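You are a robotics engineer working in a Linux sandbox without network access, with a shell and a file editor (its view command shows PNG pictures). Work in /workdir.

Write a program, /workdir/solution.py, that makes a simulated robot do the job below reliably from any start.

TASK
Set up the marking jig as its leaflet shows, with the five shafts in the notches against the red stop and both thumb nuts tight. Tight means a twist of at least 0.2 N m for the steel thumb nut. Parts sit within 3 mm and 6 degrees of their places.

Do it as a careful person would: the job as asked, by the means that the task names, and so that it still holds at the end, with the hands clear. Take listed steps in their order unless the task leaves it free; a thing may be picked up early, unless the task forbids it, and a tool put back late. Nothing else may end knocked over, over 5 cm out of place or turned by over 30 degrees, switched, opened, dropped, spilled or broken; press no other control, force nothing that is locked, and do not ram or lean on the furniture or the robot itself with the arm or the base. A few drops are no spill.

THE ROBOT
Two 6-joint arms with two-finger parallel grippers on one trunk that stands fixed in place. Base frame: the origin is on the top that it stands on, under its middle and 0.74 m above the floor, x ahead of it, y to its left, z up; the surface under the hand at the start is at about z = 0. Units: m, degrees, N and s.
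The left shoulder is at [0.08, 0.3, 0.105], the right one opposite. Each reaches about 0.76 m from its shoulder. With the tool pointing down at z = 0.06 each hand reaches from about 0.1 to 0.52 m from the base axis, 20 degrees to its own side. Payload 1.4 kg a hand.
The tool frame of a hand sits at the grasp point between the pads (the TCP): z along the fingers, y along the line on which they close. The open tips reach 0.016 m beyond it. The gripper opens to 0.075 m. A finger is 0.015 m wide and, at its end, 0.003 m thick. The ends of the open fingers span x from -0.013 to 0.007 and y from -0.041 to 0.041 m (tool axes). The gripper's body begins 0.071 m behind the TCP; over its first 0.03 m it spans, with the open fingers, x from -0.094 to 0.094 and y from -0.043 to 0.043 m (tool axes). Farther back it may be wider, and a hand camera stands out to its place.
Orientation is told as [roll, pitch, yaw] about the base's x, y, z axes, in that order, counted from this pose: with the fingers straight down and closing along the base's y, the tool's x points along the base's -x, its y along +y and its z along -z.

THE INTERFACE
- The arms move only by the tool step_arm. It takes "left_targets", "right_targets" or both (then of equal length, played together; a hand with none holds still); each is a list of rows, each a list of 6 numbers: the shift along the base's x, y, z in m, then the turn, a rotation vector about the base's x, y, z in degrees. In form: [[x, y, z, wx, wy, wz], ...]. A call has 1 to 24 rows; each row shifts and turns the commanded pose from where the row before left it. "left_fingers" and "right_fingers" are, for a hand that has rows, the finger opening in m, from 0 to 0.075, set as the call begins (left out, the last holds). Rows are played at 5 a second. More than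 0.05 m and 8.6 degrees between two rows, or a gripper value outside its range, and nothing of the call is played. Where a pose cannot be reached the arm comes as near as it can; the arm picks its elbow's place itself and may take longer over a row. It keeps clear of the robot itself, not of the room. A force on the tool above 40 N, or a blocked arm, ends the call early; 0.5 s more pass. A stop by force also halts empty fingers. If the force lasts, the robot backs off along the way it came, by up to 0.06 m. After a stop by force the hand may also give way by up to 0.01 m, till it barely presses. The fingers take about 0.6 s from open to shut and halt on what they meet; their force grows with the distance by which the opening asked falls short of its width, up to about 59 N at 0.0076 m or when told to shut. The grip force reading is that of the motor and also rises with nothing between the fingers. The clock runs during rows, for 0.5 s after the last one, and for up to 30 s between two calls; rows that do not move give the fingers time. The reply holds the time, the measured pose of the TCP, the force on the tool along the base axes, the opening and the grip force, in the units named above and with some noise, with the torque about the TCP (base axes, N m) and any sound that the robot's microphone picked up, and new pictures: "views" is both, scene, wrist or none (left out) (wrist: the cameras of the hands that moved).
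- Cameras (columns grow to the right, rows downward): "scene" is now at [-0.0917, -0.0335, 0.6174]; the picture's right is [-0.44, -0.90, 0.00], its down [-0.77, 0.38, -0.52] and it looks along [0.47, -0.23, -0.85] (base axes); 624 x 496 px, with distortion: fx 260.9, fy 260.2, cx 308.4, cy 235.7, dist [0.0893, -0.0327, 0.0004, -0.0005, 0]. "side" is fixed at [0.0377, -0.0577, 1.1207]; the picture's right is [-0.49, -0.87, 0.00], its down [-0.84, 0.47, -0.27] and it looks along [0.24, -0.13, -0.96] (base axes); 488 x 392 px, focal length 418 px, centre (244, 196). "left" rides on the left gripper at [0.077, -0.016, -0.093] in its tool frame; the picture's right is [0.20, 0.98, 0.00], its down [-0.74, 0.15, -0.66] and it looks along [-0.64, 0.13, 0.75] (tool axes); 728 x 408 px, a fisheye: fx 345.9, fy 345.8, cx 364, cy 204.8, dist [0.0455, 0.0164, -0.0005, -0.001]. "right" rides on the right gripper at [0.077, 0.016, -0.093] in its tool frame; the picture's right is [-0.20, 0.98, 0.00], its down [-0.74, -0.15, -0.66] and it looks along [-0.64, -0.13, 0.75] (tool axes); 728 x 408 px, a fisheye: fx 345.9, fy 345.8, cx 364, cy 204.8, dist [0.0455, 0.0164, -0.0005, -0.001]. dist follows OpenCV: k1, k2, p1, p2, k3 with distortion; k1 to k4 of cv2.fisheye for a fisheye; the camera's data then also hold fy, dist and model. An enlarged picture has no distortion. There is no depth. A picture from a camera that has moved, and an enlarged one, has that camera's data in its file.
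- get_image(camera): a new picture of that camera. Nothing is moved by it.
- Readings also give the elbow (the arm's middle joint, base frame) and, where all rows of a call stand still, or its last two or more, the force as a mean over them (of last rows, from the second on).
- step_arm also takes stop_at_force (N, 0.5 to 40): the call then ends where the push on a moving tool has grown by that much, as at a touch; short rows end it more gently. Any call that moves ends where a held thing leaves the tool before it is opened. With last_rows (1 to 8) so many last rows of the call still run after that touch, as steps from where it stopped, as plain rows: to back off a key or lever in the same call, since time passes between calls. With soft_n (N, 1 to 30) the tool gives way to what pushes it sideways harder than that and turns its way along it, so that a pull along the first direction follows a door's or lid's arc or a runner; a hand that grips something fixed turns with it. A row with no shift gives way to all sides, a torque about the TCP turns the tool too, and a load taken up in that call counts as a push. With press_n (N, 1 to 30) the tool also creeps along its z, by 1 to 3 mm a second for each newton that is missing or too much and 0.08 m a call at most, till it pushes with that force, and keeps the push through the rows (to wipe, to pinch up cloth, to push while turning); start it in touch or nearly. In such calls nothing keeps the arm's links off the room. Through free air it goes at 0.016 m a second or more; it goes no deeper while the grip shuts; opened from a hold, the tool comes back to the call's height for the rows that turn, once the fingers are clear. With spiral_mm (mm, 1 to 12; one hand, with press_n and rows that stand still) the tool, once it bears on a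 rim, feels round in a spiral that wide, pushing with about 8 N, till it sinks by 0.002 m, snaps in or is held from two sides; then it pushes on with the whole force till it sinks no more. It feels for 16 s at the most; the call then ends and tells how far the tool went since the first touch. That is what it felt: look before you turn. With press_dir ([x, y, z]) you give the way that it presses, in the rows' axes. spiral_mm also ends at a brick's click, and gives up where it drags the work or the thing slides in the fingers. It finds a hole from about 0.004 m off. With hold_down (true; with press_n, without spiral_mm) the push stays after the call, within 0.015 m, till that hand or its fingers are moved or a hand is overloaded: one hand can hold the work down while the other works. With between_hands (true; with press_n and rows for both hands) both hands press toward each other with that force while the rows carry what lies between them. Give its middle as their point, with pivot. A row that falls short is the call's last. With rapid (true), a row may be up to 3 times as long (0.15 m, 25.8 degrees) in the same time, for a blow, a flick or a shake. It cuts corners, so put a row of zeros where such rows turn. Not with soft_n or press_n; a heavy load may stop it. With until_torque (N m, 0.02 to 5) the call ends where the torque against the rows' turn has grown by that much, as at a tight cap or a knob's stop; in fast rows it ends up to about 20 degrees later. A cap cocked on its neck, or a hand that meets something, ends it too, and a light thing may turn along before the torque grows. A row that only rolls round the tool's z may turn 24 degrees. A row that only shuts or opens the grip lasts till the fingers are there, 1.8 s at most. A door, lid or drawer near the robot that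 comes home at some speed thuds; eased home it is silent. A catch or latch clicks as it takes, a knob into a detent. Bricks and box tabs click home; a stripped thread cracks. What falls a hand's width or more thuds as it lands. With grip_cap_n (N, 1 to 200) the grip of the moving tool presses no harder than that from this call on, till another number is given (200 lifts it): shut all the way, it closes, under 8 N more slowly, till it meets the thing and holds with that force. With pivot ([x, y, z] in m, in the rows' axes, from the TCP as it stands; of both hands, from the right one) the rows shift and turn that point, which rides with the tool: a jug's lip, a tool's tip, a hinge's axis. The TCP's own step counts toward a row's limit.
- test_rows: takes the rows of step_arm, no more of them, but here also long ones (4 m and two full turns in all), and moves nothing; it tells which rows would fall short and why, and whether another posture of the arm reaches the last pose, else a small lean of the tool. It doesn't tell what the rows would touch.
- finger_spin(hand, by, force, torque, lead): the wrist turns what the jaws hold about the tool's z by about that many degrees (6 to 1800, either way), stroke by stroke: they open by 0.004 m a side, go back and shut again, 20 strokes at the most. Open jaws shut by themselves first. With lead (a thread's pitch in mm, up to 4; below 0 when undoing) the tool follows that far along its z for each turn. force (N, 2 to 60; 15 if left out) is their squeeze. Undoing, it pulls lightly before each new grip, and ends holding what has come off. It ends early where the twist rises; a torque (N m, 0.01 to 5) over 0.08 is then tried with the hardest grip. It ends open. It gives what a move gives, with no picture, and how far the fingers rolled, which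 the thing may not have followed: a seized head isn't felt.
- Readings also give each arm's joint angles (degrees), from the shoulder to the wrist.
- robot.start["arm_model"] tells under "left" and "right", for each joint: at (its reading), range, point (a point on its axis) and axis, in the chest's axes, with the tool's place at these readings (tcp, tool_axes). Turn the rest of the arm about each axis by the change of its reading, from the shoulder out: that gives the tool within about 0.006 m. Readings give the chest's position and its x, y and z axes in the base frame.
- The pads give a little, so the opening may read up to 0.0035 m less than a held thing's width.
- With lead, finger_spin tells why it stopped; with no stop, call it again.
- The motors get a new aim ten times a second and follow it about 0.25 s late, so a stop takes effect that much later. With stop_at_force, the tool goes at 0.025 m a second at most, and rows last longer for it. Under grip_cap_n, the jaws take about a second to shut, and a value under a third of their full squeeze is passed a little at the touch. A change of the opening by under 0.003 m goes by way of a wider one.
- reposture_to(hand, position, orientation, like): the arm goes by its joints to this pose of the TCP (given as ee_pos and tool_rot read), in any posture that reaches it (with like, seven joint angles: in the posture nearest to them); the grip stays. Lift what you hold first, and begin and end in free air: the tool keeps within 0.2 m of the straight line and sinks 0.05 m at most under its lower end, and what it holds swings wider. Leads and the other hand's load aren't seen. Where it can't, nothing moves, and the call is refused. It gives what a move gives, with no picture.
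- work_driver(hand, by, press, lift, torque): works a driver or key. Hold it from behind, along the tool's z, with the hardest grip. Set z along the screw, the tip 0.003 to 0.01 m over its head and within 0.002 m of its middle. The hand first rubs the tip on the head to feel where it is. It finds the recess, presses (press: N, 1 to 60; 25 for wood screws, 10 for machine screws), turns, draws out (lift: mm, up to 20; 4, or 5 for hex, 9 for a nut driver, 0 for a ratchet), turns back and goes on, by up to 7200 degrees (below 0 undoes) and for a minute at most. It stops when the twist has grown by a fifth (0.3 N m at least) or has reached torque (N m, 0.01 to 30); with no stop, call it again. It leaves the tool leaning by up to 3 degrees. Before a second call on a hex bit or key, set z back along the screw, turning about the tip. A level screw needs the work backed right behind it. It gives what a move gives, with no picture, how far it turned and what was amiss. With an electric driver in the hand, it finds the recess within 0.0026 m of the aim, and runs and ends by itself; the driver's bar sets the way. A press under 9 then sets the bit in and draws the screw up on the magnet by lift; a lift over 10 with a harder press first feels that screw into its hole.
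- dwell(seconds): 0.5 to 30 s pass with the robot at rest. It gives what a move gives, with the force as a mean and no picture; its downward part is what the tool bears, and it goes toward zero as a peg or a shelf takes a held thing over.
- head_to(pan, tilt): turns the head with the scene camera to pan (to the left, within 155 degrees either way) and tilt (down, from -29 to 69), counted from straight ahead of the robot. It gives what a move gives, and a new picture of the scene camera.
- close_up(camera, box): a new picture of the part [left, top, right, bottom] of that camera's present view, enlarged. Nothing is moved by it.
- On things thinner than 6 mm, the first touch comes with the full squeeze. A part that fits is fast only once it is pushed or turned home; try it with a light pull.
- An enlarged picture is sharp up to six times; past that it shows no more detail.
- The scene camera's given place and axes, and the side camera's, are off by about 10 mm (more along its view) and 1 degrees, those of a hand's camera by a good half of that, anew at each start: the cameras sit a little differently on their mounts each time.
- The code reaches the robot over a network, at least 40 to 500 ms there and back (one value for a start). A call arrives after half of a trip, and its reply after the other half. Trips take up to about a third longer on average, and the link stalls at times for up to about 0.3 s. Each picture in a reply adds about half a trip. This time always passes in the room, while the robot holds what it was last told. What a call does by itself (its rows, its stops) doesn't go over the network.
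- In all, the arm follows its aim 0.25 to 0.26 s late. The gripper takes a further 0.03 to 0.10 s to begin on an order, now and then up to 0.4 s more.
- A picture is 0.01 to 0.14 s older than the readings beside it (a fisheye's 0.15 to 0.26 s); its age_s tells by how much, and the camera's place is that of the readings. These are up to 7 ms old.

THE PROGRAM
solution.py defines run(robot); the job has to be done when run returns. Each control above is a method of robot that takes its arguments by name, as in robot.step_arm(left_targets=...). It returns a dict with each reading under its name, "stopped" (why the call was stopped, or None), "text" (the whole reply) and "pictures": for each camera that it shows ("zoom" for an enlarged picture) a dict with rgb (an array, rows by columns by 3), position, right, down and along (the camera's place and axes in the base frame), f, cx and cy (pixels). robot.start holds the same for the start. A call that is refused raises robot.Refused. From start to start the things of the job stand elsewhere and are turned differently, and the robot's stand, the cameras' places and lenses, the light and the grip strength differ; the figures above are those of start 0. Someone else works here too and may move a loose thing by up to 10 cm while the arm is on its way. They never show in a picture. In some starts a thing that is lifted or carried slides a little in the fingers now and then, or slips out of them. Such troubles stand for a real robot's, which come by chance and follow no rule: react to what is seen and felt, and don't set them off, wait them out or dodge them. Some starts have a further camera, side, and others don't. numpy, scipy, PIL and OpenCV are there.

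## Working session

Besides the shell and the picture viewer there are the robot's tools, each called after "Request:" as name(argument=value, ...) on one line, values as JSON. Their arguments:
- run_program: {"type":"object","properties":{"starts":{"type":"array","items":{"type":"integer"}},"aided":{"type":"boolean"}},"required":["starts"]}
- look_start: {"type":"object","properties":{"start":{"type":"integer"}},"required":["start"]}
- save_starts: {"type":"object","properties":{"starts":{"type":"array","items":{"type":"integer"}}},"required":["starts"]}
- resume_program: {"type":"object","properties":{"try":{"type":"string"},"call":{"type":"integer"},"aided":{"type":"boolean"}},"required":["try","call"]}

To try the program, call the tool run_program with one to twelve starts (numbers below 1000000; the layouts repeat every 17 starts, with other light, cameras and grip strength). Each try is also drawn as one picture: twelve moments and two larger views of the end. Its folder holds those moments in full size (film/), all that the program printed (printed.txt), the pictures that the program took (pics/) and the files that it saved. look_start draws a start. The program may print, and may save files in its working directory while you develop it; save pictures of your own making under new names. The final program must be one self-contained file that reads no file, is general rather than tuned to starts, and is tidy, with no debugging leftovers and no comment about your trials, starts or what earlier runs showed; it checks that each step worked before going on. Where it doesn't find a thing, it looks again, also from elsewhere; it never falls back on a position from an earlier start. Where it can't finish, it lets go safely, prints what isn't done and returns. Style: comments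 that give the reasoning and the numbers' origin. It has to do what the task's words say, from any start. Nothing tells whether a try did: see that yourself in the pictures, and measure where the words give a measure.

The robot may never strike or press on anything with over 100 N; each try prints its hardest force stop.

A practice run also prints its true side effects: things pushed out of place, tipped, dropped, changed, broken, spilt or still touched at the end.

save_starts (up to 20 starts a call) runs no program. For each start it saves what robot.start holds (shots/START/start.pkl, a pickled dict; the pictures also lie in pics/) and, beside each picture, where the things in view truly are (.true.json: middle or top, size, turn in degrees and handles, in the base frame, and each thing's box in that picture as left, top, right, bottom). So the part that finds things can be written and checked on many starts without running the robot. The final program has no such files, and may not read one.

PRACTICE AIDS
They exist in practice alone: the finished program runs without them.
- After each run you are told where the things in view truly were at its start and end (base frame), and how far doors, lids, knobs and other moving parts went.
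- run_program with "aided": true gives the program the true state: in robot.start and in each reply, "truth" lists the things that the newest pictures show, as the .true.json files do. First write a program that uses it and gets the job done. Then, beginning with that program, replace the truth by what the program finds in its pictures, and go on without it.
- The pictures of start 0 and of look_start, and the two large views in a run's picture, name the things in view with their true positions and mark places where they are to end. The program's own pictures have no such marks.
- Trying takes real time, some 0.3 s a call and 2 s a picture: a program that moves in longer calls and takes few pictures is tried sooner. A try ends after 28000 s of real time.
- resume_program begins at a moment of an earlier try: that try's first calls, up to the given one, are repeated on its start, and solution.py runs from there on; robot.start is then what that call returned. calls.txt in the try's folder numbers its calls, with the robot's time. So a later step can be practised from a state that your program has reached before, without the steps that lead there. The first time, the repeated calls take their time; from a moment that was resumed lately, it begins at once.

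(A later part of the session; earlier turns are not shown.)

```bash
cd /workdir; cat src/g_rig.py src/j_move.py src/z_run.py
```

```text
# ---------------------------------------------------------------------------
# The robot: its head and its two hands.
# ---------------------------------------------------------------------------

class Trouble(Exception):
    """A step did not go as it should."""


SETBACKS = (Trouble, ValueError, cv2.error)    # a fit, too, can break down, on a picture that shows nothing of use


class Head(Carrier):
    def __init__(self, rig):
        # The task gives 10 mm, more along the view, and 1 degree.
        super().__init__(rig.belief, np.r_[np.array([10, 10, 20]) * MM, np.ones(3) * DEG])
        self.rig, self.read, self.pan = rig, np.eye(4), 0

    def update(self):
        self.basis = carry_over(self.read[:3, :3], np.zeros(3))
        self.T = twisted(self.read, self.basis @ self.errors)

    def overview(self, pan):
        """The bench in ten pictures, each enlarged some four times."""
        whole = self.rig.call("head_to", pan=pan, tilt=60)["pictures"]["scene"]
        if pan != self.pan:    # the belief has the axis of that turn only to about 10 mm
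            self.belief.loosen(self, spread(6, 0.1))
        self.read, self.pan = camera_pose(whole), pan
        self.update()
        # From 22 degrees above the line of sight (the leaflet) to 27 below (the mast's foot).
        rows = np.linspace(*whole["cy"] + whole["f"] * np.tan(np.array([-22, 27]) * DEG), 3)
        columns = np.linspace(0, whole["rgb"].shape[1], 6)
        tiles = []
        for (top, bottom), (left, right) in itertools.product(*map(itertools.pairwise, (rows, columns))):
            box = [max(left - 8, 0), top - 6, min(right + 8, columns[-1]), bottom + 6]
            tiles.append(self.rig.close_up("scene", box))
        return Overview(tiles, self, inverse(self.read))


class Hand(Carrier):
    # The readings come from the motors, and the tool truly lies elsewhere. Pictures of fixed things
    # from many postures are met to 0.5 mm by errors of these sizes: the joints' offsets, their sag
    # under gravity, the place and tilt of the arm's base, and a rest that changes with the posture.
    SLACK = np.r_[np.full(3, 0.8 * MM), np.full(3, 0.15 * DEG)]
    SIGMAS = np.r_[np.array([1.0, 1.2, 1.2, 3, 2.2, 2.4, 0.4, 0.4, 0.5, 0.5]) * DEG,
                   np.array([9, 9, 5]) * MM, DEG, DEG, SLACK]
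    LEVERS = np.array([0.4, 0.25, 0.1, 0.1])    # the usual levers of gravity, joints two to five
    # Friction stops each joint about this far short of its aim: half of what it loses when it turns back.
    LAG = np.array([0.09, 0.2, 0.16, 0.13, 0.12, 0.12]) * DEG
    SPRING = 0.4 / MM                           # N with which the tool pushes for the way by which it is held up
    BOX = [114, 0, 614, 408]                    # the part of the fisheye's picture around the fingers

    def __init__(self, rig, name, side):
        super().__init__(rig.belief, self.SIGMAS)
        self.rig, self.name, self.arm = rig, name, Arm(side)
        self.q = self.stand = self.width = None
        self.lag = np.zeros(6)        # how far each joint is behind its aim
        self.strain = np.zeros(6)     # how far the rows have run ahead of the tool since it last went freely
        self.nominal = None           # the camera's pose in the tool's frame, as given ...
        self.mount = None             # ... and as it truly is
        self.held = None

    def take(self, reply):
        R = Rotation.from_euler("xyz", reply[self.name + "_tool_rot"], degrees=True).as_matrix()
        self.width = reply[self.name + "_grip_width"]
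        self.arrive(pose(reply[self.name + "_ee_pos"], R) @ DOWN)

    def arrive(self, read):
        q = self.arm.joints(read)
        if self.q is not None:
            self.forget(1 - np.exp(-np.linalg.norm(q - self.q) / (30 * DEG)), self.SLACK)
            # The farther a joint went, the surer it is to trail by the usual amount.
            moved = q - self.q
            sure = np.minimum(np.abs(moved) / (2 * DEG), 1)
            reckoned = (self.lag - moved).clip(-2 * self.LAG, 2 * self.LAG)
            self.lag = (1 - sure) * reckoned + sure * self.LAG * np.sign(moved)
        self.q = q
        self.update()

    def update(self):
        base = pose(self.arm.base)
        self.stand = twisted(base, np.r_[self.errors[10:15], 0]) @ inverse(base)
        self.T, joints = self.tool(self.q), self.arm.jacobian(self.q + self.errors[:6])
        tilts = carry_over(np.eye(3), self.T[:3, 3] - self.arm.base)[:, :5]
        self.basis = np.c_[joints, joints[:, 1:5] * self.loads(self.q), tilts, np.eye(6)]

    def loads(self, q):
        return -self.arm.jacobian(q)[2, 1:5] / self.LEVERS

    def tool(self, q):
        """Where the tool truly is when the joints read q."""
        bent = q + self.errors[:6] + np.r_[0, self.errors[6:10] * self.loads(q), 0]
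        return twisted(self.stand @ self.arm.tool(bent), self.errors[15:])

    def posture(self, T):
        """About what the joints read with the tool truly at T, or at each of a stack."""
        return self.arm.joints(inverse(self.stand) @ T) - self.errors[:6]

    def aim(self, T):
        """Just what the joints read with the tool truly at T."""
        q = rough = self.posture(T)
        for _ in range(3):
            q = q + rough - self.posture(self.tool(q))
        return q

    def leeway(self, T):
        """How far each joint is from an end of its range, as it reads and as it truly stands.

        The elbow's also ends with the camera 65 mm from the upper arm's axis, as test_rows tells.
        """
        q = np.array([self.posture(T), self.arm.joints(T)])
        leeway, bent = np.minimum(q - LOWEST, HIGHEST - q), q[..., 2] > 115 * DEG
        leeway[bent, 2] = np.minimum(leeway[bent, 2], (self.arm.gap(q[bent]) - 65 * MM) / 0.2)
        return leeway.min(0)

    @property
    def solids(self):
        return [Solid(fingers_shape(round(self.width / MM)), self.T), Solid(SHAPES["palm"], self.T)]

    @property
    def trunk(self):
        """What stands on the bench of this arm, and its upper arm."""
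        turret, upper = self.stand @ np.array(self.arm.links(self.q)[:2])
        return [Solid(SHAPES["foot"], self.stand @ pose(self.arm.base)),
                Solid(SHAPES["turret"], turret), Solid(SHAPES["upper arm"], upper)]

    def rows(self, path, pace=1.0):
        """The rows that lead the readings from here through the postures of path.

        A row goes 40 mm and 7 degrees at most, times pace. A joint that is to move is
        given its lag on top, so that it moves as far as it should.
        """
        postures = [self.q]
        for q in path:
            start = postures[-1]
            probes = self.arm.tool(np.linspace(start, q, 9))
            steps = np.array([twist_to(a, b) for a, b in itertools.pairwise(probes)]).reshape(8, 2, 3)
            count = 8 * (np.linalg.norm(steps, axis=2) / [40 * MM, 7 * DEG]).max() / pace
            postures += list(np.linspace(start, q, int(count) + 2)[1:])
        aims, lead = [self.q + self.lag], self.lag
        for a, b in itertools.pairwise(postures):
            lead = lead + (self.LAG * np.sign(b - a) - lead) * np.minimum(np.abs(b - a) / (0.15 * DEG), 1)
            aims.append(b + lead)
        self.lag = aims[-1] - self.q
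        return [(twist_to(a, b) / ROW).tolist() for a, b in itertools.pairwise(self.arm.tool(np.array(aims)))]

    def line(self, T):
        """The postures on the straight way to the true pose T."""
        start = self.arm.tool(self.q)
        twist = twist_to(start, self.arm.tool(self.aim(T)))
        count = int(max(np.linalg.norm(twist[:3]) / (12 * MM), np.linalg.norm(twist[3:]) / (6 * DEG))) + 1
        return [self.arm.joints(twisted(start, twist * (k + 1) / count)) for k in range(count)]

    def play(self, rows, opening=None, **options):
        start = self.arm.tool(self.q)
        strain, self.strain = self.strain, np.zeros(6)
        reply = self.rig.play({self: rows}, opening, **options)
        if not reply["stopped"]:    # a stop takes the aim back to the tool
            self.strain = strain + np.sum(rows, 0) * ROW - twist_to(start, self.arm.tool(self.q))
            if "press_n" in options:
                self.strain[2] = -reply[self.name + "_ft_force"][2] / self.SPRING
        return reply

    def relax(self):
        """Takes the aim back to where the tool has been held up, so that it does not spring on when freed."""
        count = int(max(np.abs(self.strain) / np.repeat([10 * MM, 3 * DEG], 3)))
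        if count:
            self.play([(-self.strain / ROW / count).tolist()] * count + [STILL])

    def slide(self, T, pace=1.0, **options):
        """Straight to T. The last row lets the arm come to rest."""
        return self.play(self.rows(self.line(T), pace) + [STILL], **options)

    def settle(self, T, within):
        """Straight to T, and on until the readings agree. A degree counts as 1.5 mm."""
        for _ in range(3):
            off = twist_to(self.T, T)
            if max(np.linalg.norm(off[:3]), np.linalg.norm(off[3:]) / DEG * 1.5 * MM) < within:
                return
            self.slide(T)
        if np.linalg.norm(self.T[:3, 3] - T[:3, 3]) > within + 6 * MM:
            raise Trouble(f"the {self.name} hand is held up")

    def reposture(self, q):
        """Lets the robot find its own way to posture q."""
        T = self.arm.tool(q) @ DOWN
        self.rig.call("reposture_to", hand=self.name, position=T[:3, 3].tolist(),
                      orientation=Rotation.from_matrix(T[:3, :3]).as_euler("xyz", degrees=True).tolist(),
                      like=list(self.rig.robot.start[self.name + "_joint angles"]))

    def grip(self, opening, **options):
        return self.play([STILL] * 3, opening, **options)

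    def picture(self):
        picture = self.rig.close_up(self.name, self.BOX)
        if self.nominal is None:
            self.nominal = self.mount = inverse(self.arm.tool(self.q)) @ camera_pose(picture)
        self.arrive(camera_pose(picture) @ inverse(self.nominal))
        return picture

    def view(self):
        return View(self.picture(), self, self.mount)

    def calibrate(self):
        """Finds how the camera truly sits, from the outline of the fingers at two openings."""
        # The task gives a good half of 10 mm and 1 degree, more along the view.
        fingers, doubt = np.eye(4), spread((5.5, 4.5, 6.5), 0.4)
        for opening in (WIDE, 0.04):
            self.grip(opening)
            view = View(self.picture(), Solid(None, np.eye(4)), self.nominal)
            seen = view.locate(fingers_shape(round(self.width / MM, 1)), fingers, doubt, [])
            if seen.support < 0.7:
                return False
            fingers, doubt = seen.T, seen.doubt
        self.mount = inverse(fingers) @ self.nominal
        return True


ROW = np.repeat([1, DEG], 3)    # a row's units
STILL = [0.0] * 6
WIDE = 0.075


class Rig:
    def __init__(self, robot):
        self.robot, self.belief = robot, Belief()
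        self.head, self.hands = Head(self), [Hand(self, "left", 1), Hand(self, "right", -1)]
        for hand in self.hands:
            hand.take(robot.start)

    def call(self, control, **arguments):
        try:
            reply = getattr(self.robot, control)(**arguments)
        except self.robot.Refused as refusal:
            raise Trouble(f"{control} was refused: {refusal}") from None
        for hand in self.hands:
            hand.take(reply)
        return reply

    def close_up(self, camera, box):
        return self.robot.close_up(camera=camera, box=[round(edge) for edge in box])["pictures"]["zoom"]

    def play(self, rows, opening=None, **options):
        """Plays each hand's rows, 24 to a call. A stop that was not asked for is Trouble."""
        count, reply = max(map(len, rows.values())), None
        for first in range(0, count, 24):
            arguments = dict(options)
            for hand, own in rows.items():
                arguments[hand.name + "_targets"] = (own + [STILL] * (count - len(own)))[first:first + 24]
                if opening is not None:
                    arguments[hand.name + "_fingers"] = float(np.clip(opening, 0, WIDE))
            reply = self.call("step_arm", **arguments)
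            if reply["stopped"]:
                if not options:
                    raise Trouble(f"the move was stopped: {reply['stopped']}")
                break
        return reply


# ---------------------------------------------------------------------------
# Getting about. One arm works at a time; the other is folded up out of the
# head's view.
# ---------------------------------------------------------------------------

FOLDED = np.array([0, -54, 102, 22, 0, 0]) * DEG
DRAWN_IN = np.array([0, -20, 110, 60, 0, 0]) * DEG    # the hand near its shoulder, a quarter of a metre up


def swivelled(posture, q):
    return np.r_[q[0], posture[1:5], q[5]]


def raised(hand, T, rise):
    """The posture with the tool rise over T. Higher up, the wrist's range makes it lean outward."""
    wrist = (apply(T, WRIST) - hand.arm.base) * [1, 1, 0]
    out, nearest = unit(wrist), min(np.linalg.norm(wrist), 0.2)
    for lean in np.arange(0, 80, 2) * DEG:
        leaning = twisted(T, np.r_[rise * Z - 0.03 * lean * out, lean * np.cross(out, Z)])
        # The wrist must keep off the swivel's axis, or the arm would swing round.
        leaning = shifted(leaning, max(nearest - (apply(leaning, WRIST) - hand.arm.base) @ out, 0) * out)
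        if hand.leeway(leaning)[:4].min() > -2 * DEG:
            break
    return hand.aim(leaning).clip(LOWEST - 3 * DEG, HIGHEST + [0, 0, 0, 3 * DEG, 0, DEG])


def plumb(hand, T, low, high):
    """The postures on the way from low over T to high over it."""
    return [raised(hand, T, rise) for rise in np.linspace(low, high, int(abs(high - low) / 0.025) + 2)]


class Pilot:
    def __init__(self, bench):
        self.bench, self.rig = bench, bench.rig

    @staticmethod
    def outline(hand):
        """Points all over the hand and what it holds, in the tool's frame."""
        points = hand_points(10 * int(hand.width / MM / 10 + 1))
        return np.vstack([points, apply(hand.held.local, hand.held.shape.skin(6 * MM))]) if hand.held else points

    def safest(self, hand, ways):
        """The first of ways that is clear, else the clearest. Each is a way up, across and down.

        Till the hand has seen the bench it keeps farther off.
        """
        doubt = hand.motion(hand.T[:3, 3])[:3]
        margins = (3, 12 if np.trace(doubt @ self.rig.belief.P @ doubt.T) < (12 * MM) ** 2 else 25)
        terrain, rated = self.bench.terrain(), []
        for up, across, down in ways:
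            postures = np.vstack([np.linspace(a, b, int(np.abs(b - a).max() / (2 * DEG)) + 2)
                                  for a, b in itertools.pairwise(up[-1:] + across + down[:1])])
            links = hand.stand @ np.array(hand.arm.links(postures + hand.errors[:6]))
            points = np.hstack([apply(links[-1], self.outline(hand)), apply(links[2], SHAPES["elbow"].hull)])
            risks = [(terrain.room(points, margin).min(1) < margin * MM).sum() for margin in margins]
            rated.append((risks, up[1:] + across + down))
            if not any(risks):
                break
        return hand.rows(min(rated, key=lambda way: way[0])[1])

    def climb(self, hand, T, height):
        """How far the tool must rise from T for its lowest point to be at height."""
        return max(height - apply(T, self.outline(hand))[:, 2].min(), 0)

    def travel(self, hand, T, rise, opening=None):
        """Up, across at the lowest height that is clear, and down to rise over T."""
        def ways():
            for height in np.arange(0.04, 0.2, 0.02):
                up = plumb(hand, hand.T, 0, self.climb(hand, hand.T, height))
                down = plumb(hand, T, max(self.climb(hand, T, height), rise), rise)
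                yield up, [], down
            for posture in (DRAWN_IN, FOLDED):
                yield up, [swivelled(posture, q) for q in (up[-1], down[0])], down

        self.fold(*[other for other in self.rig.hands if other is not hand])
        if self.folded(hand):
            self.rig.play({hand: hand.rows([DRAWN_IN])}, opening)
        self.rig.play({hand: self.safest(hand, ways()) + [STILL]}, opening)
        hand.strain[:] = 0
        if np.linalg.norm(hand.T[:3, 3] - hand.tool(raised(hand, T, rise))[:3, 3]) > 35 * MM:
            raise Trouble(f"the {hand.name} hand did not get there")

    @staticmethod
    def descend(hand, T, rise):
        """On down to rise over T."""
        posture = raised(hand, T, rise)
        hand.play(hand.rows([posture]) + [STILL])
        if hand.T[2, 3] > hand.tool(posture)[2, 3] + 15 * MM:
            raise Trouble(f"the {hand.name} hand is held up")

    @staticmethod
    def folded(hand):
        return np.abs(hand.q - FOLDED).max() < 12 * DEG

    def fold(self, *hands):
        def ways(hand):
            for posture, height in itertools.product((DRAWN_IN, FOLDED), np.arange(0.06, 0.2, 0.02)):
                up = plumb(hand, hand.T, 0, self.climb(hand, hand.T, height))
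                yield up, [swivelled(posture, up[-1])], [posture, FOLDED]

        rows = {hand: self.safest(hand, ways(hand)) for hand in hands if not self.folded(hand)}
        if rows:
            self.rig.play(rows)
        for hand in rows:
            hand.strain[:] = 0
            if not self.folded(hand):    # it has stuck where it keeps clear of itself, so it goes by its joints
                hand.reposture(DRAWN_IN)
                self.rig.play({hand: hand.rows([FOLDED])})


def run(robot):
    job = Job(robot)
    job.work()
    job.finish()
```

```bash
cd /workdir; cat src/h_bench.py
```

```text
# ---------------------------------------------------------------------------
# The bench: what lies on it, and where there is room.
# ---------------------------------------------------------------------------

class Terrain:
    """The heights over the bench in mm, one cell to the mm; 255 stands for a wall."""
    CORNER, SIZE = np.array([-0.25, -0.95]), np.array([1050, 1750])

    def __init__(self, solids, ground=None):
        self.maps = {0: np.zeros(self.SIZE, np.uint8) if ground is None else ground.copy()}
        for solid in solids:
            for planes, corners in zip(solid.shape.planes, solid.shape.corners):
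                self.paint(planes @ inverse(solid.T), *self.cells(apply(solid.T, corners)))

    def cells(self, points):
        return [((points[..., k] - self.CORNER[k]) / MM + 0.5).clip(0, self.SIZE[k] - 1).astype(np.int32)
                for k in (0, 1)]

    def paint(self, planes, i, j):
        window = np.s_[i.min():i.max() + 1, j.min():j.max() + 1]
        x, y = (index * MM + corner for index, corner in zip(np.ogrid[window], self.CORNER))
        top, bottom = np.inf, -np.inf
        for a, b, c, d in np.unique(planes, axis=0):
            z = -(a * x + b * y + d) / (c if abs(c) > 1e-9 else 1e-9)
            top, bottom = (np.minimum(top, z), bottom) if c > -1e-9 else (top, np.maximum(bottom, z))
        height = np.where(top > bottom, np.rint(top / MM), 0).clip(0, 255).astype(np.uint8)
        self.maps[0][window] = np.maximum(self.maps[0][window], height)

    def room(self, points, margin=0):
        """How high points are over all that lies within margin (mm) of them; a margin below 0 forgives."""
        if margin not in self.maps:
            self.maps[margin] = (cv2.dilate if margin > 0 else cv2.erode)(self.maps[0], disc(abs(margin)))
        heights = self.maps[margin][tuple(self.cells(points))]
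        return np.where(heights == 255, -1, points[..., 2] - heights * MM)

    def away(self, height=0):
        """For each cell, how many mm it is from anything over this height."""
        return cv2.distanceTransform((self.maps[0] <= height).astype(np.uint8), cv2.DIST_L2, 5)

    def bears(self, shape, T):
        """Whether a thing can rest at T: what it touches has to lie all around under its middle."""
        points = apply(T, shape.skin(4 * MM))
        touching = (points[self.room(points, 2) < 2.5 * MM, :2] - T[:2, 3]) / MM
        if not len(touching):
            return False
        return cv2.pointPolygonTest(cv2.convexHull(touching.astype(np.float32)), (0, 0), True) > -4


class Kind(NamedTuple):
    count: int
    colour: str
    turn: int             # degrees about the vertical after which its outline is the same again
    attitudes: tuple      # the ways it may lie: turns about its x and y in degrees, and what they cost


UPRIGHT = ((0, 0, 0),)
KINDS = {    # in the order of the search: large things first, since small ones may lie on them
    "plate": Kind(1, "dark", 180, UPRIGHT),
    "board": Kind(1, "pale", 180, UPRIGHT),
    "rack": Kind(1, "pale", 180, UPRIGHT),
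    "leaflet": Kind(2, "pale", 360, UPRIGHT),
    "bar": Kind(1, "brass", 180, UPRIGHT),
    "stop": Kind(1, "red", 180, ((0, 0, 0), (90, 0, 0.03))),
    "rail": Kind(2, "steel", 180, ((0, 0, 0), (90, 0, 0.03), (-90, 0, 0.03), (180, 0, 0.06))),
    "shaft": Kind(5, "steel", 180, ((0, 90, 0), (0, 78, 0.04), (0, 102, 0.04), (0, 55, 0.07), (0, 125, 0.07))),
    "sleeve": Kind(2, "brass", 180, ((0, 0, 0), (0, 90, 0.02), (0, 62, 0.05), (0, 118, 0.05))),
    "nut": Kind(2, "steel", 360, ((0, 0, 0), (0, 180, 0), (0, 28, 0.05), (0, 56, 0.02), (0, 90, 0.02),
                                 (0, 122, 0.05), (0, 150, 0.05))),
    "dowel": Kind(2, "steel", 180, ((0, 0, 0), (0, 90, 0.02), (0, 62, 0.06), (0, 118, 0.06))),
}
FIXTURES = ("plate", "board", "rack", "leaflet")
RODS = ("shaft", "sleeve", "nut", "dowel")
SOCKETS = {    # where things are kept: 10 mm deep in holes, over pegs, in the rack's notches
    **{("plate", kind): [seat.T for seat in SEATS if seat.kind == kind] for kind in KINDS},
    ("board", "dowel"): [pose(np.array([x, y, 21]) * MM) for x, y in BOARD_HOLES],
    ("board", "nut"): [pose(np.array([x, y, 23.5]) * MM) for x, y in BOARD_HOLES + [(0, -28), (0, 28)]],
    ("board", "sleeve"): [pose(np.array([x, y, 29.5]) * MM) for x, y in BOARD_HOLES + [(0, -28), (0, 28)]],
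    ("rack", "shaft"): [pose(np.array([x, 0, 20]) * MM) @ turned(0, np.pi / 2) for x in NOTCHES],
}
MAST = Solid(SHAPES["mast"], pose())


@functools.cache
def attitudes(kind):
    """The costs and poses in which kind may lie on the bench. From one to the next, its ends move by 4 mm."""
    found, turn_range = [], KINDS[kind].turn * DEG
    for roll, pitch, cost in KINDS[kind].attitudes:
        attitude = turned(1, pitch * DEG) @ turned(0, roll * DEG)
        corners = apply(attitude, SHAPES[kind].hull)
        attitude[2, 3] = 0 if kind in FIXTURES else -corners[:, 2].min()
        count = int(turn_range * np.linalg.norm(corners[:, :2], axis=1).max() / (4 * MM))
        headings = np.linspace(0, turn_range, count, endpoint=False)
        if kind in RODS and pitch % 180 == 0:
            headings = [0]
        elif kind == "leaflet":    # it faces its reader
            headings = headings[np.cos(headings) > 0.97]
        found += [(cost, turned(2, heading) @ attitude) for heading in headings]
    return found


class Bench:
    def __init__(self, rig):
        self.rig, self.belief = rig, rig.belief
        self.things = []
        self.mistakes = []    # what a near look did not bear out
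        self.losses = collections.defaultdict(list)    # for each kind, where a hand has lost one
        self.failures = []    # each hand and pose of the tool at which something went wrong
        self.clutter = np.zeros(Terrain.SIZE, np.uint8)    # the heights of all that has no model
        self.stale = True     # whether things may no longer be as they are believed to be

    def all(self, *kinds):
        return [thing for thing in self.things if thing.kind in kinds]

    @property
    def plate(self):
        if not self.all("plate"):
            raise Trouble("the plate is not in sight")
        return self.all("plate")[0]

    @property
    def robot(self):
        return [MAST] + [solid for hand in self.rig.hands for solid in hand.trunk + hand.solids]

    @property
    def turrets(self):
        return [Solid(SHAPES["sweep"], hand.stand @ pose(hand.arm.base)) for hand in self.rig.hands]

    def but(self, *bodies):
        """All that can hide something, but for these."""
        robot = [solid for hand in self.rig.hands for solid in hand.solids + hand.trunk[1:]]
        return [thing for thing in self.things if thing not in bodies] + robot

    def terrain(self, *without):
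        standing = [thing for thing in self.things if thing not in without and thing.parent not in self.rig.hands]
        return Terrain(standing + self.turrets + [MAST], self.clutter)

    @property
    def loose(self):
        return [thing for thing in self.things if thing.kind not in FIXTURES and not thing.seat]

    def on_plate(self, part):
        points = apply(inverse(self.plate.T) @ part.T, part.shape.skin(4 * MM))
        return (np.abs(points[:, :2]) < np.array([118, 63]) * MM).all(1).any()

    def neighbours(self, part, within):
        return [other for other in self.loose if other is not part and part.shape.distance(
            apply(inverse(part.T) @ other.T, other.shape.skin(4 * MM))).min() < within]

    def burdens(self, part):
        """The loose things that part would take along if it were lifted."""
        points = apply(part.T, part.shape.skin(3 * MM))
        points = np.vstack([points + rise * MM * Z for rise in (5, 10, 16, 24)])
        return [other for other in self.loose if other is not part and other.at[2] > part.at[2] + MM
                and np.linalg.norm(other.at - part.at) < other.shape.reach + part.shape.reach
                and other.shape.distance(apply(inverse(other.T), points)).min() < -1.5 * MM]

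    def add(self, body, doubt):
        self.things.append(body)
        self.belief.enrol(body, doubt)

    def remove(self, body):
        self.things.remove(body)
        self.belief.drop(body)
        if body.handled:
            self.losses[body.kind].append(body.at)

    def disbelieve(self, body):
        self.mistakes.append(Body(body.kind, body.T))
        self.remove(body)

    def sight(self, view, body, need=0.6, jump=None):
        """Looks for body near its place. If the picture bears it out, the belief learns from that.

        With jump, a covariance, it may also have slipped or been moved. In a wide search some
        pose always fits by chance, the more so for a small thing, so it has to fit much better.
        """
        doubt, others = self.belief.between(body, view.carrier), self.but(body)
        seen = view.locate(body.shape, body.T, doubt, others)
        if jump is not None and seen.support < 0.85:
            far = view.locate(body.shape, body.T, doubt + jump, others)
            if far.support > max(seen.support + 0.1 + 2 / (far.count + 1), 0.55):
                self.belief.rehang(body, body.parent, jump)
                seen, doubt = far, doubt + jump
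        if seen.support >= need:
            self.belief.learn(body, view.carrier, twist_to(body.T, seen.T), doubt, seen.doubt)
        return seen

    def identify(self, view, part):
        """From afar a nut or a dowel looks much the same whichever way it lies. So from near, every way is tried.

        A nut's faces are circles, which two tilts show alike. But the wrong tilt changes with the
        view, so the last three looks have their say too. A flat nut gets a lead, since its sides
        mirror the bench and hardly show; one that is truly tilted wins by twice as much.
        """
        def same(A, B):
            cosine = A[:3, 2] @ B[:3, 2]
            return (cosine if nut else abs(cosine)) > np.cos(12 * DEG)

        def standing(way):
            merit, T = way
            past = [max([-0.15] + [lead for lead, other in look if same(T, other)]) for look in part.verdicts[-3:]]
            flat = nut and not held and abs(T[2, 2]) > 0.97
            return merit + sum(past) + (0.09 if held else 0.03) * same(T, part.T) + 0.08 * flat

        held, nut = part.parent is view.carrier, part.kind == "nut"
        doubt = self.belief.between(part, view.carrier) + spread(2 if held else (7, 7, 2), 9)
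        ways = [pose(part.at) @ turned(2, heading * DEG) @ turned(1, tilt * DEG)
                for _, tilt, _ in KINDS[part.kind].attitudes
                for heading in range(0, KINDS[part.kind].turn, 30 if tilt % 180 else 360)]
        others, found = self.but(part), []
        for T in [part.T] + [T for T in ways if not held or abs(T[:3, 2] @ view.carrier.T[:3, 1]) < 0.3]:
            seen = view.locate(part.shape, T, doubt, others, tries=2000, keep=2)
            found.append((seen.merit - 3 / (seen.count + 1), seen.T))
        if DEBUG: DEBUG('identify', [(standing(way), way[1], way[0]) for way in found])
        best, top = max(found, key=standing)[1], max(merit for merit, _ in found)
        part.verdicts.append([(merit - top, T) for merit, T in found])
        if not same(best, part.T):
            sight = best[:3, 3] - view.T[:3, 3]
            ground, lowest = (apply(T, part.shape.hull)[:, 2].min() for T in (part.T, best))
            part.T = best if held else shifted(best, sight * (ground - lowest) / sight[2])
            self.belief.rehang(part, part.parent, spread(2 if held else (2, 2, 0.5), 6))

    def orient(self, view, target):
        """Fixes a hand's camera by what it sees of the bench. False if that is not as it should be.

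        One thing alone may fit in a wrong pose, so all are first sought as one rigid scene.
        """
        hand = view.carrier
        near = [thing for thing in self.things if thing is not hand.held and thing.kind != "leaflet"
                and np.linalg.norm(thing.at - hand.T[:3, 3]) < 0.2 + thing.shape.reach]
        votes = {thing: view.samples(thing.shape, thing.T, self.but(thing))[3].sum() for thing in near}
        near = sorted((thing for thing in near if votes[thing] > 6), key=votes.get, reverse=True)
        if sum(votes[thing] for thing in near if thing is not target or thing.kind == "plate") < 25:
            return True
        scenery, largest = view.scenery(near, self.but()), near[0]
        # If the scene is not found, the arm gets a share of its first doubt back; but loose things may have moved.
        for share in (0, 0.1, 1) if largest.kind in FIXTURES else (0, 0.1):
            self.belief.loosen(hand, share * np.diag(hand.SIGMAS ** 2))
            doubt = self.belief.between(largest, hand) + spread(1.2, 0.3)
            seen = view.locate(scenery, largest.T, doubt, [], keep=6)
            fit = view.score(*view.samples(scenery, seen.T, [])[1:3], 3) if seen.count else 0
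            if DEBUG: DEBUG('orient', share, fit, seen, twist_to(largest.T, seen.T), near)
            if fit > 0.5 and seen.surprise < 3.8 + share:
                self.belief.learn(largest, hand, twist_to(largest.T, seen.T), doubt, seen.doubt)
                for thing in near[:3]:
                    if thing is not target and votes[thing] > 12:
                        self.stale |= self.sight(view, thing, 0.62).support < 0.25
                return True
        return False

    def sketches(self, view, kind, strange):
        """Slides drawings of kind over the pixels of its colour. Returns scores, costs and poses."""
        shape, spec = SHAPES[kind], KINDS[kind]
        coloured = cv2.dilate(view.colours[spec.colour].astype(np.uint8), disc(4))
        coloured &= 1 - cv2.erode(view.shadow(self.all(kind) + self.robot), disc(8))
        if kind != "leaflet":    # a small thing can lean against the foot of a wall or a leaflet
            coloured &= 1 - cv2.erode(view.colours["vast"] | view.shadow(self.all("leaflet")), np.ones((81, 81)))
        # Other things lie on a fixture, and the sides of steel mirror the bench.
        filled = coloured | view.colours["other"] & (kind in FIXTURES) | ~view.covered & (kind == "leaflet")
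        pixels = np.argwhere(coloured[::4, ::4])[:, ::-1] * 4
        patches = pixels // int(0.26 * view.f) @ [1, 1000]    # within 15 degrees a drawing hardly changes
        found = []
        for patch, (cost, attitude) in itertools.product(np.unique(patches), attitudes(kind)):
            spots = pixels[patches == patch]
            middle = spots.mean(0, keepdims=True)
            T = pose(view.ground(middle, attitude[2, 3])[0], attitude[:3, :3])
            core = view.project(apply(T, shape.core))[0] - middle
            spots = spots[view.read(filled, spots + core[:, None]).mean(0) > (0.8 if kind in FIXTURES else 0.5)]
            if len(spots):
                _, drawing, normals = view.ballot(shape, T, [], 60)
                if not len(drawing):
                    continue
                scores = view.novelty(drawing + (spots - middle)[:, None], normals) - cost
                # Print is full of edges too, but has no bare bench around it.
                corners = cv2.convexHull((drawing - middle).astype(np.float32))[:, 0]
                scores -= 0.4 * view.read(strange, spots + (corners + 14 * unit(corners))[:, None]).mean(0)
                best = np.argsort(-scores)[:12]
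                found += zip(scores[best], itertools.repeat(cost), view.ground(spots[best], T[2, 3]),
                             itertools.repeat(T[:3, :3]))
        return [(cost, pose(*where)) for _, cost, *where in sorted(found, key=lambda sketch: -sketch[0])[:3000]]

    def guesses(self, view, kind, terrain, strange):
        """Distinct poses in which a thing of this kind may lie, each with its cost and its covariance."""
        taken, guesses, apart = [], [], (25 if kind in FIXTURES else 9) * MM
        for cost, T in self.sketches(view, kind, strange):
            near = [other for other in taken if np.linalg.norm(other[:3, 3] - T[:3, 3]) < apart]
            if len(near) > 2 or any(np.trace(other[:3, :3].T @ T[:3, :3]) > 2.97 for other in near):
                continue
            taken.append(T)
            rests = [T] if kind in FIXTURES else self.rests(view, kind, T, terrain)
            if kind not in FIXTURES + RODS and len(rests) and rests[0][2, 3] > T[2, 3] + 3 * MM:
                # A long part may have just one end on something.
                guesses.append((cost + 0.04, shifted(T, (rests[0] - T)[:3, 3] / 2), spread((50, 50, 6), 7)))
            for rested in rests:
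                if cost > 0.03 or kind not in RODS and rested[2, 3] > T[2, 3] + 3 * MM:    # it leans on something
                    doubt = spread((50, 50, 4), 8)
                else:
                    doubt = spread((50, 50, 1 if rested[2, 3] > T[2, 3] else 0.5),
                                   (3, 3, 5) if kind in RODS else (0.4, 0.4, 3))
                guesses.append((cost, rested, doubt))
                if kind == "plate":
                    guesses.append((cost, rested @ turned(2, np.pi), doubt))
            if len(taken) >= (6 if kind in FIXTURES else 12) * KINDS[kind].count:
                break
        for holder in self.things:
            for T in SOCKETS.get((holder.kind, kind), []):
                guesses.append((-0.12 if kind == "dowel" else -0.03, holder.T @ T, spread((1.5, 1, 0.5), 1)))
        return guesses

    def rests(self, view, kind, T, terrain):
        """The poses on the line of sight to T at which a thing comes to lie on what is there already."""
        rise = (view.T[:3, 3] - T[:3, 3]) / (view.T[2, 3] - T[2, 3])
        poses = shifted(np.tile(T, (70, 1, 1)), np.arange(70)[:, None] * MM * rise)
        free = terrain.room(apply(poses, SHAPES[kind].skin(4 * MM)), -2).min(1) > -0.5 * MM
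        return poses[free & np.r_[True, ~free[:-1]]]

    def fit(self, view, kind, T, doubt):
        """The Sighting of a thing that an overview's drawing has put at T."""
        body = Body(kind, T)
        self.add(body, doubt)
        doubt, others = self.belief.between(body, view.carrier), self.but(body)
        self.remove(body)
        starts = [T]
        if kind not in RODS:    # it lies within 4 mm of that line of sight, but the camera's height is unsure
            sight = np.r_[unit(T[:3, 3] - view.T[:3, 3]), 0, 0, 0]
            across = (np.diag([1, 1, 1, 0, 0, 0]) - np.outer(sight, sight)) / (4 * MM) ** 2
            starts = view.search(body.shape, T, np.linalg.inv(np.linalg.inv(doubt) + across), others)[0]
        return max((view.refine(body.shape, start, T, doubt, others, 5) for start in starts),
                   key=lambda seen: seen.merit)

    def discover(self, view, kind):
        """Adds the things of this kind that are still unknown, as far as the overview shows them."""
        shape, known, fits = SHAPES[kind], len(self.all(kind)), []
        terrain = Terrain([thing for thing in self.things if thing.kind != "leaflet"])    # that is too steep to lie on
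        strange = view.colours["other"] & ~self.explained(view, 3)
        for cost, T, doubt in self.guesses(view, kind, terrain, strange):
            seen = self.fit(view, kind, T, doubt)
            covers = view.shadow([Solid(shape, seen.T)])
            if seen.support < 0.3 or kind != "leaflet" and view.covered[covers > 0].mean() < 0.9:
                continue
            # A look-alike within some other thing borrows known edges, or has more of that thing around it.
            fresh = view.novelty(*view.ballot(shape, seen.T, self.but(), 60)[1:])
            x, y, w, h = cv2.boundingRect(covers)
            window = np.s_[max(y - 9, 0):y + h + 9, max(x - 9, 0):x + w + 9]
            around = cv2.dilate(covers[window], disc(8)) > cv2.dilate(covers[window], disc(4))
            cost += 0.5 * strange[window][around].mean()
            cost += 0.15 * (1 - seen.count / len(view.samples(shape, seen.T, [])[0]))    # for what is hidden
            cost += 0.12 * sum(wrong.kind == kind and misfit(wrong, seen.T) < 7 * MM for wrong in self.mistakes)
            if kind not in FIXTURES:    # it neither floats nor sinks into what it lies on
                sunk = -terrain.room(apply(seen.T, shape.skin(4 * MM)), -2).min() / MM
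                cost += 0.15 * (not terrain.bears(shape, seen.T)) + 0.02 * max(sunk - 2, 0) * (kind not in RODS)
            if self.losses[kind]:    # what falls seldom gets farther than 10 cm
                cost += min(np.linalg.norm((self.losses[kind] - seen.T[:3, 3])[:, :2], axis=1).min(), 0.3) - 0.1
            fits.append(((seen.merit + fresh) / 2 - cost, seen, T, doubt, covers > 0))
        for score, seen, T, doubt, covers in sorted(fits, key=lambda fit: -fit[0]):
            twin = view.shadow(self.all(kind))[covers].mean() > 0.35
            if DEBUG and not twin: DEBUG('found', kind, score, seen)
            if score > 0.45 and not twin and len(self.all(kind)) < KINDS[kind].count:
                body = Body(kind, T)
                self.add(body, doubt)
                before = self.belief.between(body, view.carrier)
                seen = view.refine(shape, seen.T, T, before, self.but(body), 2)
                self.belief.learn(body, view.carrier, twist_to(T, seen.T), before, seen.doubt)
                view.erase(body, self.but(body))
        if known < len(self.all(kind)) < KINDS[kind].count:    # those just found may have crowded out the rest
            self.discover(view, kind)

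    def explained(self, view, rim):
        """The pixels within rim of a known thing, or within 20 mm of the robot, which is known less well."""
        robot = cv2.dilate(view.shadow(self.robot), np.ones((57, 57)))
        return (cv2.dilate(view.shadow(self.things), disc(rim)) | robot) > 0

    def lose(self, view, thing):
        """Gives up a thing that the overview does not show.

        But parts may hide much of the plate: it stays, unless it shows elsewhere. Then they have gone along.
        """
        riders = [other for other in self.things if other.parent is thing]
        if not riders:
            self.remove(thing)
            return
        self.things = [other for other in self.things if other is not thing and other not in riders]
        self.discover(view, "plate")
        for found in self.all("plate"):
            self.remove(found)
            if np.linalg.norm(found.at - thing.at) < 0.12:    # the task says that a thing is moved by 10 cm at most
                thing.T = found.T @ turned(2, np.pi * (found.T[:3, 0] @ thing.T[:3, 0] < 0))
                self.belief.enrol(thing, spread((4, 4, 0.5), (0.2, 0.2, 1)))
        self.things += [thing] + riders

    def survey(self, view, kinds=KINDS):
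        """Checks what is known against an overview, and seeks in it what is missing."""
        # The pale fixtures show best, so they come first and fix the camera.
        for thing in [thing for kind in dict.fromkeys(("rack", "board", *kinds)) for thing in self.all(kind)]:
            if not thing.parent:    # what sits in the jig is half hidden; that is checked from near
                seen = self.sight(view, thing, 0.5, spread((6, 6, 0.3), (0.2, 0.2, 3)))
                if seen.support < 0.45 and seen.count > 12:
                    self.lose(view, thing)
        missing = [kind for kind in kinds if len(self.all(kind)) < KINDS[kind].count]
        for thing in self.things if missing else []:
            view.erase(thing, self.but(thing))
        for kind in missing:
            self.discover(view, kind)

    def chart(self, view):
        """Maps all that is not bench and has no model, as high as it could be and still look like this."""
        other = cv2.dilate(view.colours["other"].astype(np.uint8), disc(3)) | ~view.covered
        strange = (view.colours["other"] & ~self.explained(view, 6)).astype(np.uint8)
        strange = cv2.morphologyEx(strange, cv2.MORPH_OPEN, disc(3))
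        cells = np.moveaxis(np.indices((*Terrain.SIZE // 5, 1)), 0, -1)[:, :, 0]
        points = (5 * cells + [2, 2, 0]) * MM + [*Terrain.CORNER, 0]
        heights, standing = np.zeros(cells.shape[:2], np.uint8), None
        for z in range(0, 260, 10):
            pixels = view.project(points + z * MM * Z)[0]
            if z <= 20:    # the sides of a low steel thing do not show, only its top
                heights[view.read(strange, pixels) > 0] = 35
            standing = view.read(strange, pixels) if z == 0 else standing & view.read(other, pixels)
            heights[standing > 0] = min(max(z + 10, 35), 255)
        # Behind the arms, where the elbows swing, the head sees little but floor. A side wall goes on there.
        heights[points[..., 0] < 0] = 0
        heights[(points[..., 1] < view.AREA[0, 1]) | (points[..., 1] > view.AREA[1, 1])] = 120    # it is not seen
        rear = np.searchsorted(points[:, 0, 0], 0.15)
        heights[:rear, heights[rear] == 255] = 255
        self.clutter = cv2.dilate(np.kron(heights, np.ones((5, 5), np.uint8)), disc(4))

    def embolden(self, parts):
        """The chart errs on the safe side. Where that leaves no way to these parts, it is cut down a step.

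        Low clutter right at a part is most likely that part. As the last step, the pointed fingers
        may wedge in between round things, which roll aside. False if no step is left.
        """
        away = Terrain(parts).away()
        own = (away < 25) & (self.clutter > 0) & (self.clutter <= 35)
        tall = (away < 130) & (self.clutter > 45) & (self.clutter < 255)
        self.clutter[own] = 0
        self.clutter[tall] = np.maximum(0.7 * self.clutter[tall], 45)
        if own.any() or tall.any():
            return True
        hemmed = [part for part in parts if not part.crowd]
        for part in hemmed:
            part.crowd = [other for other in self.neighbours(part, 12 * MM) if other.kind in RODS]
        return any(part.crowd for part in hemmed)
DEBUG = None
```

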